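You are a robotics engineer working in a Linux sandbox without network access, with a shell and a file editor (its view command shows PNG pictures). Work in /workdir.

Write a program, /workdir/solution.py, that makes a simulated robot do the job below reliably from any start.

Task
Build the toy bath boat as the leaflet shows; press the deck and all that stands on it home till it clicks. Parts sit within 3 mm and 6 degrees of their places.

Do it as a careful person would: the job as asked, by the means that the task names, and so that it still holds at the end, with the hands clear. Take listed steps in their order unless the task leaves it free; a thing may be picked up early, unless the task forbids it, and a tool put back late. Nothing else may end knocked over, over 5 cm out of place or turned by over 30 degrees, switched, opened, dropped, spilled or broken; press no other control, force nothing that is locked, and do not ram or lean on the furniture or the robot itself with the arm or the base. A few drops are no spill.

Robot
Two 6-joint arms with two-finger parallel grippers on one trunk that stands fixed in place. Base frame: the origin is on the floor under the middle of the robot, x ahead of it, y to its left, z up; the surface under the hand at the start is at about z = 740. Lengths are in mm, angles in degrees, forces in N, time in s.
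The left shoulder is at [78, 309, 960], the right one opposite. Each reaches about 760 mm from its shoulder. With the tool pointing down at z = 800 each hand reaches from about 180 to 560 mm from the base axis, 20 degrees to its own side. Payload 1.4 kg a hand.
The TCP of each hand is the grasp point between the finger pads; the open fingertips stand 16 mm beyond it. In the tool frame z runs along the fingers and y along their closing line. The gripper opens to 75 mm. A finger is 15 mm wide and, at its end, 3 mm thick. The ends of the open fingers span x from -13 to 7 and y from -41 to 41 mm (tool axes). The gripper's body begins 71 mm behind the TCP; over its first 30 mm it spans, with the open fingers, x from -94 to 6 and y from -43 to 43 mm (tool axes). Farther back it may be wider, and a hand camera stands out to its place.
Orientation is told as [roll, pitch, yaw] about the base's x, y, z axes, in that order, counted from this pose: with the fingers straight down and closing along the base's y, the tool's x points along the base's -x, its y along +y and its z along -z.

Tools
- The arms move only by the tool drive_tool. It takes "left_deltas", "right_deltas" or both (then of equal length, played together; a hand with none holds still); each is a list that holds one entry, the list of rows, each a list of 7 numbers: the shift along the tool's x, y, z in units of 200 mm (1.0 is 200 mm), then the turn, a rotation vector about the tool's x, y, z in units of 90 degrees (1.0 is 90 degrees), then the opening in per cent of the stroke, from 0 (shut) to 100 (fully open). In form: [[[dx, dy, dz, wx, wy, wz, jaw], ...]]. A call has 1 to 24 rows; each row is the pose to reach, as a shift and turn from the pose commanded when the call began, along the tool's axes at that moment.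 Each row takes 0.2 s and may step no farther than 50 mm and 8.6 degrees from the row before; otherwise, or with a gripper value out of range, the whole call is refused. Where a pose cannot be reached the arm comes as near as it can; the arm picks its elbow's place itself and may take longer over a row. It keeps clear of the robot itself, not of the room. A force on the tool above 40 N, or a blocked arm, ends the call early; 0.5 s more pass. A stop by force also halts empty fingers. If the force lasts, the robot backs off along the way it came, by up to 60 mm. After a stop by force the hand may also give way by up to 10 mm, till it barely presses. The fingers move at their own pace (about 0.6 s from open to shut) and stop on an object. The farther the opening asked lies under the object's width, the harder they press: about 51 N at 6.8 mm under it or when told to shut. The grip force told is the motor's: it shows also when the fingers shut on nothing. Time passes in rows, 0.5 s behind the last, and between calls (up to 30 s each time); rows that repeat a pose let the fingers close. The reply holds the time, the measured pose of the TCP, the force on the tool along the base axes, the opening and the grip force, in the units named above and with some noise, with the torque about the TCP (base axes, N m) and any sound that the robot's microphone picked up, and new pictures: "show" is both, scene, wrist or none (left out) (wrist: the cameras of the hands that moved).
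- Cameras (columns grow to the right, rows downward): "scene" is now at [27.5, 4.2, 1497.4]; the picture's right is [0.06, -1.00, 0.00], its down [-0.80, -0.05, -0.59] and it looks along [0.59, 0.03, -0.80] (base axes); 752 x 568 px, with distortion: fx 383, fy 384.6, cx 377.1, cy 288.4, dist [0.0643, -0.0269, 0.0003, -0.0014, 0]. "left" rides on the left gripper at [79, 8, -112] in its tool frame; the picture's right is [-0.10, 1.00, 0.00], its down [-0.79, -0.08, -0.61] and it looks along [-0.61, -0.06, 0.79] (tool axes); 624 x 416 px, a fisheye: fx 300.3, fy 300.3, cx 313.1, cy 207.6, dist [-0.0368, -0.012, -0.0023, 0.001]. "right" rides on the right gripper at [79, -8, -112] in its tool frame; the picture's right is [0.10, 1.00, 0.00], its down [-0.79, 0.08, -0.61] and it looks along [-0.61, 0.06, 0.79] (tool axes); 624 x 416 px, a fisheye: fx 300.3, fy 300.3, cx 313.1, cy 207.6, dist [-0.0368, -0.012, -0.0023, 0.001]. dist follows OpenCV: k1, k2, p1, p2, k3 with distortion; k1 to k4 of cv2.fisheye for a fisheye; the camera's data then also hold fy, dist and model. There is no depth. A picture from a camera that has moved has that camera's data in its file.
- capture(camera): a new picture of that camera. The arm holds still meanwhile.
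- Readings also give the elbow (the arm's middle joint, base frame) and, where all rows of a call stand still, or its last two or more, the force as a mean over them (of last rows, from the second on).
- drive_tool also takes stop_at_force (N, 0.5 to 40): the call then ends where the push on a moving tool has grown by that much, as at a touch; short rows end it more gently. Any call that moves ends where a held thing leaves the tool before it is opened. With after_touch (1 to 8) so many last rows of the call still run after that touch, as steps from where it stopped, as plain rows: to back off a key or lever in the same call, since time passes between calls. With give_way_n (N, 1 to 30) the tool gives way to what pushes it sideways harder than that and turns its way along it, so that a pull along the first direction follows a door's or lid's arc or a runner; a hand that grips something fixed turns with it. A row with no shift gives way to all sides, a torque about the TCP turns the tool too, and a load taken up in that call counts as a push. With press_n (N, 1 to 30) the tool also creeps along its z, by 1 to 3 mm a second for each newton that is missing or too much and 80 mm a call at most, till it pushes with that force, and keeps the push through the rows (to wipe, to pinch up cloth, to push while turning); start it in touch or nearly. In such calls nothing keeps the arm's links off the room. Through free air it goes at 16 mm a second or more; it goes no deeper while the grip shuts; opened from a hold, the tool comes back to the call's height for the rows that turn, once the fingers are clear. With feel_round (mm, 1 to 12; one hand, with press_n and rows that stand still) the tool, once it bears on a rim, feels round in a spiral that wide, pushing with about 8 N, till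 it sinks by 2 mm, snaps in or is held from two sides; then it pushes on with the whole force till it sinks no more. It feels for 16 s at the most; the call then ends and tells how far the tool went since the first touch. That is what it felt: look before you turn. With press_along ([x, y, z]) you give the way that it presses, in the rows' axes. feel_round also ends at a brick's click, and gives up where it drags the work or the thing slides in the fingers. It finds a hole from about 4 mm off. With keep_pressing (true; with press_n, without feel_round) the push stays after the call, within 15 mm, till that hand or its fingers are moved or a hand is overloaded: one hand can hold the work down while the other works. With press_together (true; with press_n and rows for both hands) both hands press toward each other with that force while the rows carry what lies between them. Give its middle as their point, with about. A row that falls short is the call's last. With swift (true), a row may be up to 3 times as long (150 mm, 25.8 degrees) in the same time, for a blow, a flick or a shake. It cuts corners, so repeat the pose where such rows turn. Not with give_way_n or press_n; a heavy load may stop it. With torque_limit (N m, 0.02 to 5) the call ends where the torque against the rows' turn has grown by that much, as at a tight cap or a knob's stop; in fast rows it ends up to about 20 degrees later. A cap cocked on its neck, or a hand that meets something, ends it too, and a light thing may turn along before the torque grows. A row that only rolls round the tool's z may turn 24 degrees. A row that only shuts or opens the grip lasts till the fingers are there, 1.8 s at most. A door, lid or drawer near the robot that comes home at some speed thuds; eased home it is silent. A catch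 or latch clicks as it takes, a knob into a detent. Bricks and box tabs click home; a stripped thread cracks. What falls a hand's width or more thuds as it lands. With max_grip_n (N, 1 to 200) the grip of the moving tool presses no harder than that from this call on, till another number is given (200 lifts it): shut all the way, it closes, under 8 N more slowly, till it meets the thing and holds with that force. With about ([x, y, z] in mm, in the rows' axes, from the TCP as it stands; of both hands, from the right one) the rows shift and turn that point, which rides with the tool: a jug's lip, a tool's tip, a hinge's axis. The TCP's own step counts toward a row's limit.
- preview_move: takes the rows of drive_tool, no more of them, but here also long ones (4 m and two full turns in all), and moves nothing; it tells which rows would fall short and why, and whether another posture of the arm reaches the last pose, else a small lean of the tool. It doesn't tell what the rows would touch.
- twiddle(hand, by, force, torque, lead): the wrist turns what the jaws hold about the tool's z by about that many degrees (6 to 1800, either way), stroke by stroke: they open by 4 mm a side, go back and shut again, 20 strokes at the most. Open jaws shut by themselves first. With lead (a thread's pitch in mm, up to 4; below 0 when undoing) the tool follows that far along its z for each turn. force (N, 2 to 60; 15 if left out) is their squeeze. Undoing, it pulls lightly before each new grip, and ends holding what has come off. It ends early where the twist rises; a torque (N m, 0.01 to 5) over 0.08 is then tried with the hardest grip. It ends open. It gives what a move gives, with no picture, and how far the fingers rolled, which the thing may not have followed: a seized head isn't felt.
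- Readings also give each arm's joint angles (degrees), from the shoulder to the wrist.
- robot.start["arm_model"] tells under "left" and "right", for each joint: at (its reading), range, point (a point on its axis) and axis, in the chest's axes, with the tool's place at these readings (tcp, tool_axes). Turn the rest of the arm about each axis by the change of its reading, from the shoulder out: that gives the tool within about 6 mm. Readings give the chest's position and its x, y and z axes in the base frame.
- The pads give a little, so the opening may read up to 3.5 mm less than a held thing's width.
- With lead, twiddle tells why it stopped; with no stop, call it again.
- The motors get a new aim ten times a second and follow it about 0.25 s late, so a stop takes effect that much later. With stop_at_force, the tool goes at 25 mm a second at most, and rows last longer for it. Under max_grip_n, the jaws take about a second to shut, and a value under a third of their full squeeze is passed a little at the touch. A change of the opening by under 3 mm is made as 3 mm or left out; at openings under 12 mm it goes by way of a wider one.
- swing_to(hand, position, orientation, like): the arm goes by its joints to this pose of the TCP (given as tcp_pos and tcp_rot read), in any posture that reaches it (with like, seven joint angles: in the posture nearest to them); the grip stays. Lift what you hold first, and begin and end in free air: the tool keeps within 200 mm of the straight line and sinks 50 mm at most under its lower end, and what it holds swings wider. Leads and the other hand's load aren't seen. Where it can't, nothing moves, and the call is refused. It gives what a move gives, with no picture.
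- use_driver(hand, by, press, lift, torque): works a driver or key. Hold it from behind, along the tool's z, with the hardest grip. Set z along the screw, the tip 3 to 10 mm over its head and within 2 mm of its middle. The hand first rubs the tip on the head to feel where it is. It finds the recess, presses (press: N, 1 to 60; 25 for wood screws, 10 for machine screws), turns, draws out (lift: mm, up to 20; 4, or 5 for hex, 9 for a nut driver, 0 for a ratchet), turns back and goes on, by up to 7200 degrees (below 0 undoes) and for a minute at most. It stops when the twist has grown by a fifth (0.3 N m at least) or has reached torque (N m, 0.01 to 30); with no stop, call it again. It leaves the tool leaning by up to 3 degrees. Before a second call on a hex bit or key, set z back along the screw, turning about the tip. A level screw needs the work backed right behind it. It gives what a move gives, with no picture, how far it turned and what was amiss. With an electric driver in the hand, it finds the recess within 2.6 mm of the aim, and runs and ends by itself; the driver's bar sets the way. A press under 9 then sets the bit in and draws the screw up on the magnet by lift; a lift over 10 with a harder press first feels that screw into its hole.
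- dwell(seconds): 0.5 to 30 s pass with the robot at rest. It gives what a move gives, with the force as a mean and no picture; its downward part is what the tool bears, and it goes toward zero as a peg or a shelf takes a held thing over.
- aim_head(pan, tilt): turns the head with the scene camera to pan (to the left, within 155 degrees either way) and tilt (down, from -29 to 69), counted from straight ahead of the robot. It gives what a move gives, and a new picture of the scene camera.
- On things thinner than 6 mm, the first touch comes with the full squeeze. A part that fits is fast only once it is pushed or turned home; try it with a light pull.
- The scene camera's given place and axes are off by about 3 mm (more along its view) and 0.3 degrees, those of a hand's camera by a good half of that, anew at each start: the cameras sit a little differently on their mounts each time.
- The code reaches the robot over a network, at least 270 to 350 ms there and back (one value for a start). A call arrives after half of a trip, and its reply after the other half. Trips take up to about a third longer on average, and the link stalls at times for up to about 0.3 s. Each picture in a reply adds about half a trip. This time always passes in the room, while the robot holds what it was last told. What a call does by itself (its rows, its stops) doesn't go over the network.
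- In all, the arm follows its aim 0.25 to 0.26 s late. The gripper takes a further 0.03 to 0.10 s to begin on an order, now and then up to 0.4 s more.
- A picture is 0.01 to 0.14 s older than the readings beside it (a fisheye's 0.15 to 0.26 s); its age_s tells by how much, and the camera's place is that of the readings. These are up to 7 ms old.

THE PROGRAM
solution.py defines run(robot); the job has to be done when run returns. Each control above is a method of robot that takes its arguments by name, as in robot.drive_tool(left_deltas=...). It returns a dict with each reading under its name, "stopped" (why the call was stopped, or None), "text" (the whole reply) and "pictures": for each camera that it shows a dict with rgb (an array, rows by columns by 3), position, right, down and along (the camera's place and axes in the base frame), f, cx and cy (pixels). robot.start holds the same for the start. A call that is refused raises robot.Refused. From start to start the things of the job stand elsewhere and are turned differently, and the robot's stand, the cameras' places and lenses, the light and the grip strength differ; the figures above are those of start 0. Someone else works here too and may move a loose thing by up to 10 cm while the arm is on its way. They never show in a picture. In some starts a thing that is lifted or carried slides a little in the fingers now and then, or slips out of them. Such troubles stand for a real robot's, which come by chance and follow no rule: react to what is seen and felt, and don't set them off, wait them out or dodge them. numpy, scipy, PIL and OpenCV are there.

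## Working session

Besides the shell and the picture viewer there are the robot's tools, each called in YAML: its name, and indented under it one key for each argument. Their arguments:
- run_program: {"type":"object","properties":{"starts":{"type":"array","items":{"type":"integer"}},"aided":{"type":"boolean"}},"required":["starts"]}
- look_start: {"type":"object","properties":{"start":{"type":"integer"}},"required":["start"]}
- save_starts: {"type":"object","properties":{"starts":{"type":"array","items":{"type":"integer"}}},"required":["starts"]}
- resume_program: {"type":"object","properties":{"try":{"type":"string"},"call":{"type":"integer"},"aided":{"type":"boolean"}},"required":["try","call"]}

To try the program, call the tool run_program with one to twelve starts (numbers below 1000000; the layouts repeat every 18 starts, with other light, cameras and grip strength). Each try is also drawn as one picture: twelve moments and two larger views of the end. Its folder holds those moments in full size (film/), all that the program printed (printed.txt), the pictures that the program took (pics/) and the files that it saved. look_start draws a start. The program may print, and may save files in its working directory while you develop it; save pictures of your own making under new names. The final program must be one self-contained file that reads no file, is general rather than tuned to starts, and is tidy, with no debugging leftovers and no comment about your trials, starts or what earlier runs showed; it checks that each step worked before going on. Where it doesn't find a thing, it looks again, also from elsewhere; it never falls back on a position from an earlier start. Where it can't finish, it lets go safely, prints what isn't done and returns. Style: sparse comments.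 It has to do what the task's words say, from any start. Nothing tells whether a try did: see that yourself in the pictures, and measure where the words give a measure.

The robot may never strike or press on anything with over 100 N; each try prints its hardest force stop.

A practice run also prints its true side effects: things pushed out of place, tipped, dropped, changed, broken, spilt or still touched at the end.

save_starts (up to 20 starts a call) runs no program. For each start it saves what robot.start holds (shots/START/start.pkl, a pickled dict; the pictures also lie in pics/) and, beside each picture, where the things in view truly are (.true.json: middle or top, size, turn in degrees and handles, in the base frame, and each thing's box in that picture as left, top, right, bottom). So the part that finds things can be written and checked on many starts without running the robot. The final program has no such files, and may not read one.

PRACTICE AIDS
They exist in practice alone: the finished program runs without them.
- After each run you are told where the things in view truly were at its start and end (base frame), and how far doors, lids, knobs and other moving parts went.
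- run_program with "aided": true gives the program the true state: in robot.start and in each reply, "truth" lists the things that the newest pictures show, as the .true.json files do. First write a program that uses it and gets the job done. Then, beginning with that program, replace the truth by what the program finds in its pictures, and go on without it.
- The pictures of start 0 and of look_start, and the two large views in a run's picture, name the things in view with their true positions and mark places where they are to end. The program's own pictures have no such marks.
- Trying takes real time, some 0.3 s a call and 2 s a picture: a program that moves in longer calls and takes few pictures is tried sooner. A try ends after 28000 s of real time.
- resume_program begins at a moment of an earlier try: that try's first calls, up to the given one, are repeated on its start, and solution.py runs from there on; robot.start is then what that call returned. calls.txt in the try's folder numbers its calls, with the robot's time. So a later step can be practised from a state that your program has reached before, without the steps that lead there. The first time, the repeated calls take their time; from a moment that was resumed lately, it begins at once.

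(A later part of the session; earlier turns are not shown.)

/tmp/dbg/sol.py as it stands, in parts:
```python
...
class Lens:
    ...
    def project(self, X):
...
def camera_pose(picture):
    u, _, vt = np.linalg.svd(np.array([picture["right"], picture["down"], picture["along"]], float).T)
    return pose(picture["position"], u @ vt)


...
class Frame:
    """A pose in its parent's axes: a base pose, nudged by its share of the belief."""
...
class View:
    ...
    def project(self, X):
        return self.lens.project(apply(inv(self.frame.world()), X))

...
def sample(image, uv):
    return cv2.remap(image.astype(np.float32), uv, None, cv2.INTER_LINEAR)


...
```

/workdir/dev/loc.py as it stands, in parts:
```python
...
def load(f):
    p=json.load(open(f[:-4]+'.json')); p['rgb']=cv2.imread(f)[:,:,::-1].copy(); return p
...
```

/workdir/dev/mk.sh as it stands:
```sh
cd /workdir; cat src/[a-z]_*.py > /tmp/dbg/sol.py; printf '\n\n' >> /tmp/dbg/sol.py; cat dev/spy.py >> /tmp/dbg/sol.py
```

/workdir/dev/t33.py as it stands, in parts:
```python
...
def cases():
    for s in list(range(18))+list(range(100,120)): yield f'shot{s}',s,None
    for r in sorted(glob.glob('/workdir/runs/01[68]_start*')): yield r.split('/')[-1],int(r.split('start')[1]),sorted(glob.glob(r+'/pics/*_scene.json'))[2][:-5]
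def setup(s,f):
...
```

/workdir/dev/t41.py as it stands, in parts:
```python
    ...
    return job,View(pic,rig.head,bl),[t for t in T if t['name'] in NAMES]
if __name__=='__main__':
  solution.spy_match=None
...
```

View /tmp/a.png

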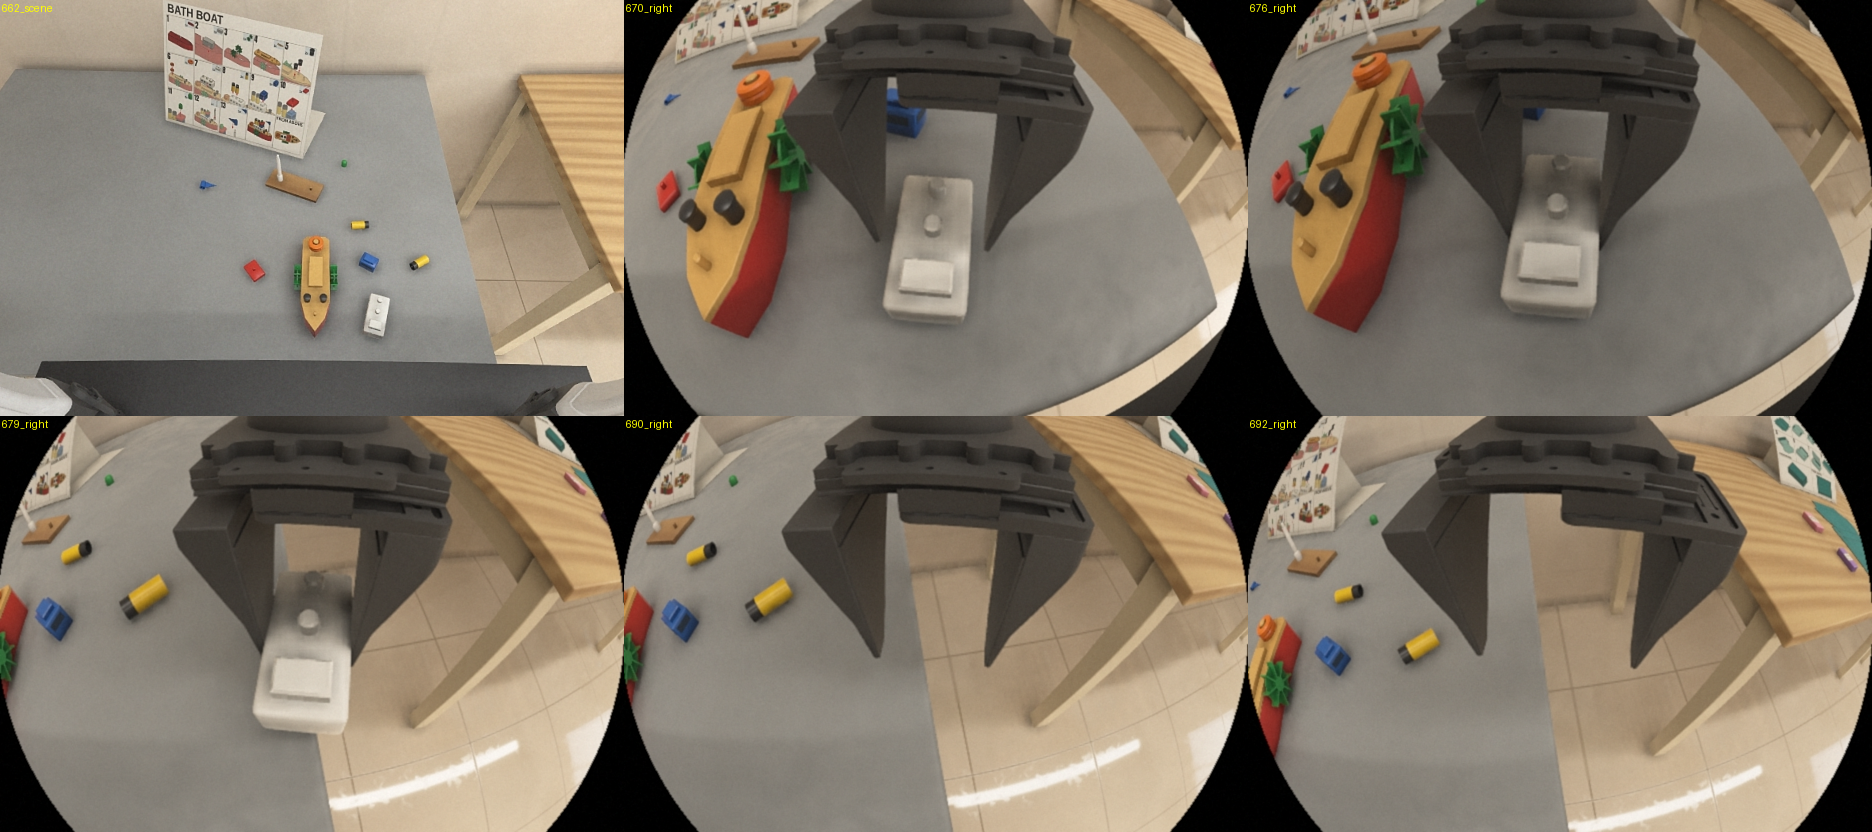

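```bash
cd /workdir; sh dev/mk.sh; sed -n '/^class View/,/^class Outline/p' src/c_vision.py; cat > dev/t52.py <<'E'
import sys; sys.path.insert(0,'/tmp/dbg'); import glob,json
from sol import *
import sol; P=sol._print
def first_overview(run):
    fs=sorted(glob.glob(run+'/pics/*_scene.json'),key=lambda f:int(f.split('/')[-1].split('_')[0]))
    f=fs[2]; d=json.load(open(f)); d['rgb']=cv2.imread(f[:-4]+'png')[:,:,::-1].copy(); return d
def rectified(d,step=5):
    view=View(d,Frame(camera_pose(d)),[])
    xs,ys=np.arange(900,150,-step),np.arange(800,-800,-step)
    X=np.stack([*np.meshgrid(xs,ys,indexing='ij'),np.full((len(xs),len(ys)),740.)],-1)
    uv=view.project(X.reshape(-1,3)).reshape(len(xs),len(ys),2).astype(np.float32)
    return view,sample(d['rgb'],uv).astype(np.uint8)
if __name__=='__main__':
    runs=sorted(glob.glob('/workdir/runs/024_*')+glob.glob('/workdir/runs/027_*')+glob.glob('/workdir/runs/033_*'),key=lambda r:(int(r.split('start')[1])%18,r))
    ims=[]
    for r in runs:
        im=rectified(first_overview(r))[1].copy(); s=int(r.split('start')[1])
        for y in (400,-400): cv2.line(im,((800-y)//5,(900-490)//5),((800-y)//5,(900-270)//5),(255,0,255),1)
        cv2.putText(im,f'{s} L{s%18}',(2,12),0,.45,(255,0,0),1); ims.append(im)
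    cv2.imwrite('/tmp/a.png',np.vstack([np.hstack(ims[i:i+6]) for i in range(0,36,6)])[:,:,::-1])
E
python dev/t52.py
```

```text
class View:
    def __init__(self, picture, frame, blockers=()):
        self.lens, self.frame, self.blockers = Lens(picture), frame, list(blockers)
        rgb = picture["rgb"].astype(np.float32)
        self.size = np.array(rgb.shape[1::-1])
        self.image = cv2.GaussianBlur(rgb / self._table_colour(rgb), (0, 0), 0.6)
        self._slopes = {}

    def _table_colour(self, rgb):
        uv = np.stack(np.meshgrid(np.arange(4, self.size[0], 8), np.arange(4, self.size[1], 8)), -1).reshape(-1, 2)
        X = self.on_level(uv, TABLE)
        good = (np.abs(X[:, 0] - 480) < 280) & (np.abs(X[:, 1]) < 520) & self.shows(uv)
        good &= np.isinf(self.cast(self.blockers, uv)[0])
        pixels = rgb[uv[:, 1], uv[:, 0]][good if good.sum() > 60 else slice(None)]
        grey = pixels[np.ptp(pixels, axis=1) < 0.22 * pixels.max(1)]
        return np.median(grey if len(grey) > 30 else pixels, axis=0) + np.float32(1e-3)

    def project(self, X):
        return self.lens.project(apply(inv(self.frame.world()), X))

    def shows(self, uv, margin=3):
        inside = (uv > margin).all(-1) & (uv < self.size - 1 - margin).all(-1)
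        return inside & (np.linalg.norm(uv - self.lens.c, axis=-1) < 300 - margin if self.lens.fisheye else True)

    def on_level(self, uv, z):
        T = self.frame.world()
        rays = self.lens.rays(uv) @ T[:3, :3].T
        return T[:3, 3] + rays * ((z - T[2, 3]) / np.minimum(rays[..., 2], -1e-3))[..., None]

    def cast(self, bodies, uv):
        rays, eye = self.lens.rays(uv), self.frame.world()
        depth, paint, normal = np.full(len(uv), np.inf), np.zeros(len(uv), int), np.tile(UP, (len(uv), 1))
        for body in bodies:
            world = body.frame.world()
            T = inv(world) @ eye
            d, p, n = body.shape.cast(T[:3, 3], rays @ T[:3, :3].T)
            nearer = d < depth
            depth[nearer], paint[nearer], normal[nearer] = d[nearer], p[nearer], n[nearer] @ world[:3, :3].T
        return depth, paint, normal

    def slopes(self, blur):
        if blur not in self._slopes:
            image = cv2.GaussianBlur(self.image, (0, 0), blur)
            gain = 2.5 * np.hypot(blur, 1.0) / 8
            self._slopes[blur] = np.concatenate([cv2.Sobel(image, -1, 1, 0), cv2.Sobel(image, -1, 0, 1)], -1) * gain
        return self._slopes[blur]


class Outline:
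```

View /tmp/a.png

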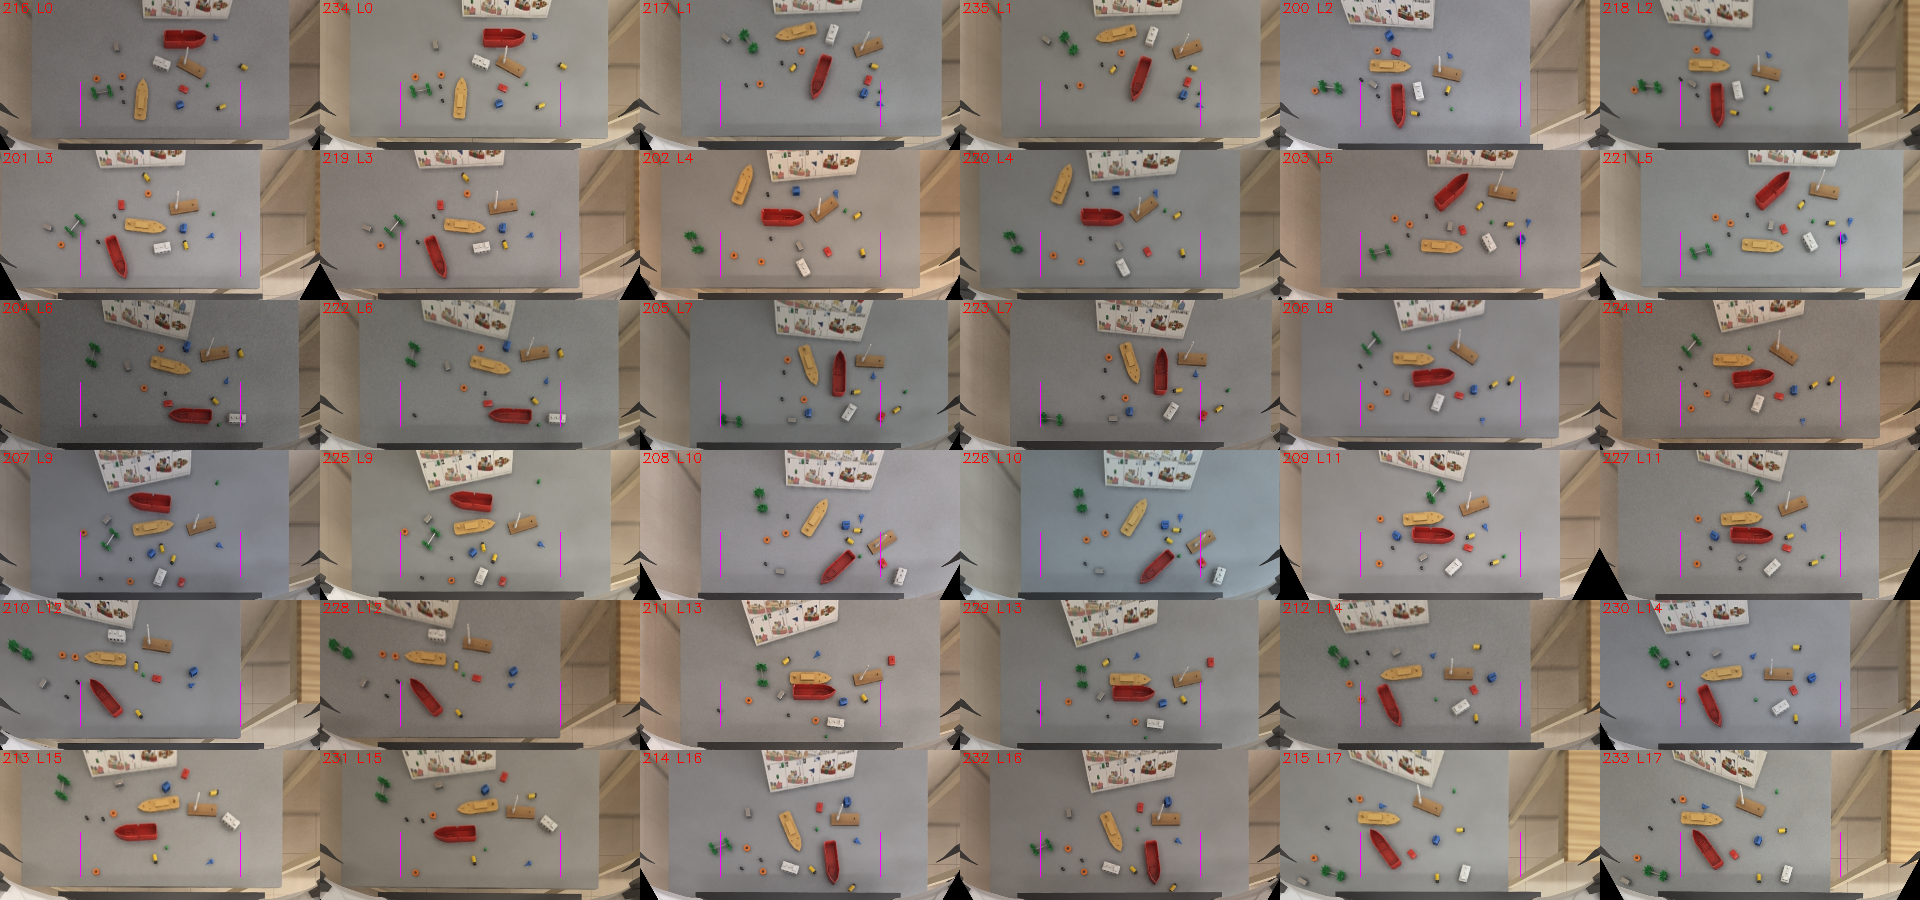

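```bash
cd /workdir; wc -l src/*.py; cat dev/t52.py
```

```text
   160 src/a_geometry.py
   216 src/b_shapes.py
   308 src/c_vision.py
   150 src/d_arm.py
   155 src/e_parts.py
   207 src/f_find.py
   246 src/g_rig.py
   238 src/h_plan.py
   122 src/i_scout.py
   303 src/j_job.py
  2105 total
import sys; sys.path.insert(0,'/tmp/dbg'); import glob,json
from sol import *
import sol; P=sol._print
def first_overview(run):
    fs=sorted(glob.glob(run+'/pics/*_scene.json'),key=lambda f:int(f.split('/')[-1].split('_')[0]))
    f=fs[2]; d=json.load(open(f)); d['rgb']=cv2.imread(f[:-4]+'png')[:,:,::-1].copy(); return d
def rectified(d,step=5):
    view=View(d,Frame(camera_pose(d)),[])
    xs,ys=np.arange(900,150,-step),np.arange(800,-800,-step)
    X=np.stack([*np.meshgrid(xs,ys,indexing='ij'),np.full((len(xs),len(ys)),740.)],-1)
    uv=view.project(X.reshape(-1,3)).reshape(len(xs),len(ys),2).astype(np.float32)
    return view,sample(d['rgb'],uv).astype(np.uint8)
if __name__=='__main__':
    runs=sorted(glob.glob('/workdir/runs/024_*')+glob.glob('/workdir/runs/027_*')+glob.glob('/workdir/runs/033_*'),key=lambda r:(int(r.split('start')[1])%18,r))
    ims=[]
    for r in runs:
        im=rectified(first_overview(r))[1].copy(); s=int(r.split('start')[1])
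        for y in (400,-400): cv2.line(im,((800-y)//5,(900-490)//5),((800-y)//5,(900-270)//5),(255,0,255),1)
        cv2.putText(im,f'{s} L{s%18}',(2,12),0,.45,(255,0,0),1); ims.append(im)
    cv2.imwrite('/tmp/a.png',np.vstack([np.hstack(ims[i:i+6]) for i in range(0,36,6)])[:,:,::-1])
```

```bash
cd /workdir; cat src/h_plan.py
```

```text
# ---------------------------------------------------------------- planning

# A move of one part: the arm, its grasp, how far the jaws open at either end, where the part goes and what that costs.
Move = collections.namedtuple("Move", "arm grasp opening release goal cost", defaults=[0.0])
DETOUR = 1.5
SPOTS = np.array([(x, y) for x in range(270, 500, 40) for y in range(-400, 401, 40)], float)
# A part that is let go leaning this much still comes to stand.
ASLANT = [rot(axis, degrees) for axis in "xy" for degrees in (8, -8)]


def slant(T):
    """What tool poses cost for leaning, above all sideways."""
    return 2 * (1 + T[..., 2, 2]) + 12 * T[..., 2, 1] ** 2


def lowest(arm, T, width):
    """How high over the table the hand is at one or many poses; its body counts as lower than its fingertips."""
    points = arm.shape(width).extremes
    return (T[..., 2, :3] @ points.T + T[..., 2, 3:] - np.where(points[:, 2] < -20, 5.0, 0.0)).min(-1) - TABLE


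def distance_from(spots, part):
    """How near a part comes to any of these spots on the table."""
    return np.linalg.norm(spots[:, None] - apply(part.T, part.shape.probes[::5])[:, :2], axis=2).min()


def unlikeness(part, places, T):
    """How far many poses of a part are from one, a turn by 15 degrees counting as 55 mm."""
    return np.linalg.norm((places - T)[:, :3] @ np.r_[part.shape.middle, 1], axis=1) + 150 * np.linalg.norm((places - T)[:, :3, :3], axis=(1, 2))


def shunned(part, T):
    """What tool poses cost for being turned like one in which a hand has failed to take the part."""
    return sum(2.0 * (np.linalg.norm((T - failed)[..., :3, :3], axis=(-2, -1)) < 0.5) for failed in part.fumbled)


def cheaper(direct, roundabout):
    return roundabout if not direct or roundabout and roundabout.cost + DETOUR < direct.cost else direct


class Planner:
    def __init__(self, rig):
        self.rig = rig

    def others(self, part):
        carried = self.rig.carried(part)
        return [other for other in self.rig.known if other not in carried]

    def opening(self, arm, part, place, g, extras=(12.0, 7.0)):
        """How far the jaws can be open round a part lying at place, on the way down and up; None if there is no room."""
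        T, grazing = place @ g.T, g.pad in CORNERS
        way = [shifted(T, UP * up) for up in (0, 10, 22, HOVER)]
        if not arm.reaches(T, way[2]) or clearance(arm.shape(g.hold.width + 2.5), T, part.shape, place, 1.0) < 0.1:
            return None
        for extra in (6.0,) if grazing else extras:
            width = min(g.hold.width + extra, OPEN)
            if (lowest(arm, T, width) > (-1.0 if grazing else 0.2)
                    and all(clearance(arm.shape(width), step, part.shape, place, 1.0) > 0.3 for step in way)
                    and all(self.rig.room(arm, step, 2.0, width, without=self.rig.carried(part)) > 0.9 for step in way)):
                return width
        return None

    def seatings(self, part, seat):
        """The ways in which a hand may hold a part in its place on the boat; those that leave room to let go, if any do."""
        ways = [(g.cost + arm.strain(seat @ g.T), arm, g) for arm in self.rig.arms for g in fitting_grasps(part.kind)]
        ways = [Move(arm, g, None, self.opening(arm, part, seat, g, (8.0, 5.0)), seat, cost) for cost, arm, g in ways if np.isfinite(cost)]
        return [way for way in ways if way.release] or ways

    def fitting(self, part, seat):
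        """The move that takes an upright part straight to its place on the boat, or None."""
        options = []
        for way in self.seatings(part, seat):
            for alike in likenesses(part.kind) if way.release else ():
                g = way.grasp._replace(T=alike @ way.grasp.T)
                cost = way.cost + way.arm.strain(part.T @ g.T) + shunned(part, part.T @ g.T)
                options.append(way._replace(grasp=g, goal=seat @ inv(alike), cost=cost))
        for move in sorted(options, key=lambda move: move.cost):
            opening = np.isfinite(move.cost) and self.opening(move.arm, part, part.T, move.grasp)
            if opening:
                return move._replace(opening=opening)
        return None

    def fitting_strain(self, part, places, seat):
        """For many upright places of a part, what its best grasp for the boat would cost there."""
        best = np.full(len(places), np.inf)
        for way in self.seatings(part, seat):
            for alike in likenesses(part.kind)[::1 if KINDS[part.kind].symmetry else 3]:
                best = np.minimum(best, way.cost + way.arm.strain(places @ (alike @ way.grasp.T), 12))
        return best

    def shared_grasps(self, arm, part, *places):
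        """What each grasp costs for keeping clear of the table with the part lying in all these ways."""
        _, Ts, costs = all_grasps(part.kind)
        for place in places:
            costs = costs + np.where(lowest(arm, place @ Ts, 14) < -1, np.inf, slant(place @ Ts))
        return costs

    def righting_strain(self, part, places):
        """For many places of a part lying one way, what the best grasp that could stand it up would cost there."""
        grasps, best = all_grasps(part.kind)[0], np.full(len(places), np.inf)
        for arm in self.rig.arms:
            costs = np.min([self.shared_grasps(arm, part, places[0], resting(part.shape, R, np.zeros(2))) + 3 * (R[2, 2] < 1)
                            for R in [np.eye(3)] + ASLANT], 0)
            usable = (k for k in np.argsort(costs)[:min(300, np.isfinite(costs).sum())]
                      if clearance(arm.shape(grasps[k].hold.width + 2.5), grasps[k].T, part.shape, np.eye(4), 1.0) > 0.1)
            for k in itertools.islice(usable, 12):
                best = np.minimum(best, costs[k] + arm.strain(places @ grasps[k].T))
        return best

    def places(self, part, R, keep_off):
        """Resting poses at the free spots of the table, turned every way about the vertical, and what they cost."""
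        taken = np.concatenate([apply(other.T, other.shape.probes[::5])[:, :2] for other in self.others(part)] + [keep_off])
        room = np.linalg.norm(SPOTS[:, None] - taken, axis=2).min(1) - part.shape.radius
        costs = np.maximum(0, 1 - room / 90) * 2 + np.linalg.norm(SPOTS - part.middle[:2], axis=1) / 400
        free = np.flatnonzero(room > min(25, np.sort(room)[-8]))
        free = free[np.argsort(costs[free])[:45]]
        turns = [resting(part.shape, rot("z", a) @ R, np.zeros(2)) for a in range(0, 360, 15)]
        places = np.array([shifted(T, np.r_[spot, 0]) for spot in SPOTS[free] for T in turns])
        tried = sum(unlikeness(part, places, T) < 70 for T in part.tried)
        return places, np.repeat(costs[free], len(turns)) + 3.0 * tried

    def put_down(self, arm, part, g, places, costs):
        """The cheapest of these resting poses for a part in a grasp: its cost, the jaws' opening there and the pose."""
        costs = costs + arm.strain(places @ g.T)
        for k in np.argsort(costs)[:6]:
            if np.isfinite(costs[k]) and all(clearance(part.shape, places[k], other.shape, other.T, 12) >= 12 for other in self.others(part)):
                release = self.opening(arm, part, places[k], g)
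                if release:
                    return costs[k], release, places[k]
        return np.inf, None, None

    def transfer(self, part, places, costs):
        """The cheapest move that takes a part to one of these resting poses, or None."""
        places, costs = places[np.isfinite(costs)], costs[np.isfinite(costs)]
        if not len(places):
            return None
        grasps, Ts, _ = all_grasps(part.kind)
        options = []
        for arm in self.rig.arms:
            cost = self.shared_grasps(arm, part, part.T, places[0]) + arm.strain(part.T @ Ts) + shunned(part, part.T @ Ts)
            options += [(cost[k], arm, grasps[k]) for k in np.flatnonzero(np.isfinite(cost))]
        least, best, tested = np.inf, None, 0
        for cost, arm, g in sorted(options, key=lambda option: option[0]):
            if cost + costs.min() >= least or tested > (40 if best else 400):
                break
            if cost + (costs + arm.strain(places @ g.T)).min() < least:
                opening, tested = self.opening(arm, part, part.T, g), tested + 1
                total, release, goal = self.put_down(arm, part, g, places, cost + costs) if opening else (np.inf, None, None)
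                if total < least:
                    least, best = total, Move(arm, g, opening, release, goal, total)
        return best

    def standing(self, part, seat, keep_off):
        """The cheapest move that stands a part up within easy reach, or None."""
        strain = self.fitting_strain(part, self.places(part, np.eye(3), keep_off)[0], seat)
        for R in [np.eye(3)] + ASLANT * (not part.upright):
            places, costs = self.places(part, R, keep_off)
            move = self.transfer(part, places, costs + strain + 3 * (R[2, 2] < 1))
            if move:
                return move
        return None

    def sequel(self, part, place, seat, keep_off):
        """What it would cost to stand a part up from another place."""
        base, part.frame.base = part.frame.base, place @ inv(part.T) @ part.frame.base
        move = self.standing(part, seat, keep_off)
        part.frame.base = base
        return move.cost if move else 25.0

    def shifting(self, part, seat, keep_off):
        """The cheapest move that lays a part where it can well be stood up, with the cost of both; or None."""
        moves = []
        for R in sorted(rests(part.kind), key=lambda R: angle(R[2], part.T[2, :3]))[:1 if part.upright else None]:
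            places, costs = self.places(part, R, keep_off)
            hoped = self.righting_strain(part, places)
            while len(moves) < 8 and (move := self.transfer(part, places, costs + hoped)):
                distance = unlikeness(part, places, move.goal)
                excess = self.sequel(part, move.goal, seat, keep_off) - hoped[distance.argmin()]
                moves.append(move._replace(cost=move.cost + excess))
                if excess < 2.5:
                    return min(moves, key=lambda move: move.cost)
                costs = costs + 4.0 * (distance < 90)
        return min(moves, key=lambda move: move.cost, default=None)

    def staging(self, part, seat, keep_off):
        move = self.standing(part, seat, keep_off)
        if move and (part.upright or move.cost < 4 + DETOUR):
            return move
        return cheaper(move, self.shifting(part, seat, keep_off))

    def pull(self, part):
        """How to draw a part nearer with the back of a finger laid on it: the arm, the tool's pose there and the stroke."""
        probes, options = apply(part.T, part.shape.probes), []
        top = probes[:, 2].max()

        def room(shift):
            return min((clearance(part.shape, shifted(part.T, shift), other.shape, other.T, 7.0) for other in self.others(part)), default=7.0)

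        for arm in self.rig.arms:
            out, hand = unit((part.middle - arm.foot) * [1, 1, 0]), arm.shape(OPEN)
            lane = next((mm for mm in range(9, 100, 9) if room(-out * mm) < room(0) - 1), 100)
            tipping = probes[probes @ out < (probes @ out).min() + 0.45 * (probes[:, 2] - TABLE)]
            for lean, roll, swing, beyond in itertools.product((72, 66, 58, 48), (90, -90), (0, 12, -12), (40, 28, 20, 15, 11, 7)):
                R = rot("z", heading(out) + swing) @ rot("y", -lean) @ TOOL_DOWN @ rot("z", roll)
                tip = np.array([0.4, -np.sign(R[2, 1]) * (OPEN / 2 + 3), FINGERTIP])
                T = pose(np.r_[(part.middle + out * beyond)[:2], top + 14] - R @ tip, R)
                if not arm.reaches(shifted(T, out * 2)):
                    continue
                while (drop := clearance(hand, T, part.shape, part.T, 8.0)) > 0.3 and lowest(arm, T, OPEN) > 0:
                    T = shifted(T, -UP * max(drop, 0.5))
                if lowest(arm, T, OPEN) < 1 or hand.distance(apply(inv(T), tipping), 2.0) < 1:
                    continue
                # The stroke ends before a part that rolls gets to the fingertip.
                way = [shifted(T, UP * 20)] + [shifted(T, -out * mm) for mm in range(0, min(lane, 2 * beyond + 5, max(41, int(part.shape.radius))), 9)]
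                way = list(itertools.takewhile(lambda step: arm.reaches(step) and self.rig.room(arm, step, 4.0, OPEN, without=[part]) > 3, way))
                if len(way) > 3:
                    cost = lean / 24 + abs(swing) / 20 - min(beyond, 16) / 5 - len(way) / 4 + arm.strain(T) / 3
                    options.append((cost, arm, T, (way[-1] - T)[:3, 3]))
        return min(options, key=lambda option: option[0])[1:] if options else None

    def lookouts(self, point, radius=0.0, without=()):
        """Poses from which a hand's camera has a point close and clear before it, the best first, each from another side."""
        options, sights = [], []
        for arm, swing, lean, back in itertools.product(self.rig.arms, (0, -40, 40), (-15, 0, 15, 30, 45), (0, 45, 90, 150)):
            R = rot("z", heading(point - arm.foot) + swing) @ rot("y", -lean) @ TOOL_DOWN
            T = pose(point - R[:, 2] * (70 + 0.7 * radius + back), R)
            cost = arm.strain(T) + abs(swing) / 60 + abs(lean) / 40 + back / 40 + 1.0 * arm.parked
            if np.isfinite(cost) and lowest(arm, T, OPEN) > 35:
                options.append((cost, arm, T))
        for _, arm, T in sorted(options, key=lambda option: option[0]):
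            eye = apply(T, arm.mount.T[:3, 3])
            line = np.linspace(point, eye, 40)
            hidden = any(part.shape.distance(apply(inv(part.T), line), 12) < 12 for part in self.rig.known if part not in without)
            if not hidden and all(angle(eye - point, sight) > 18 for sight in sights) and arm.reaches(T) and self.rig.room(arm, T, 20, OPEN) > 19:
                sights.append(eye - point)
                yield arm, T
```

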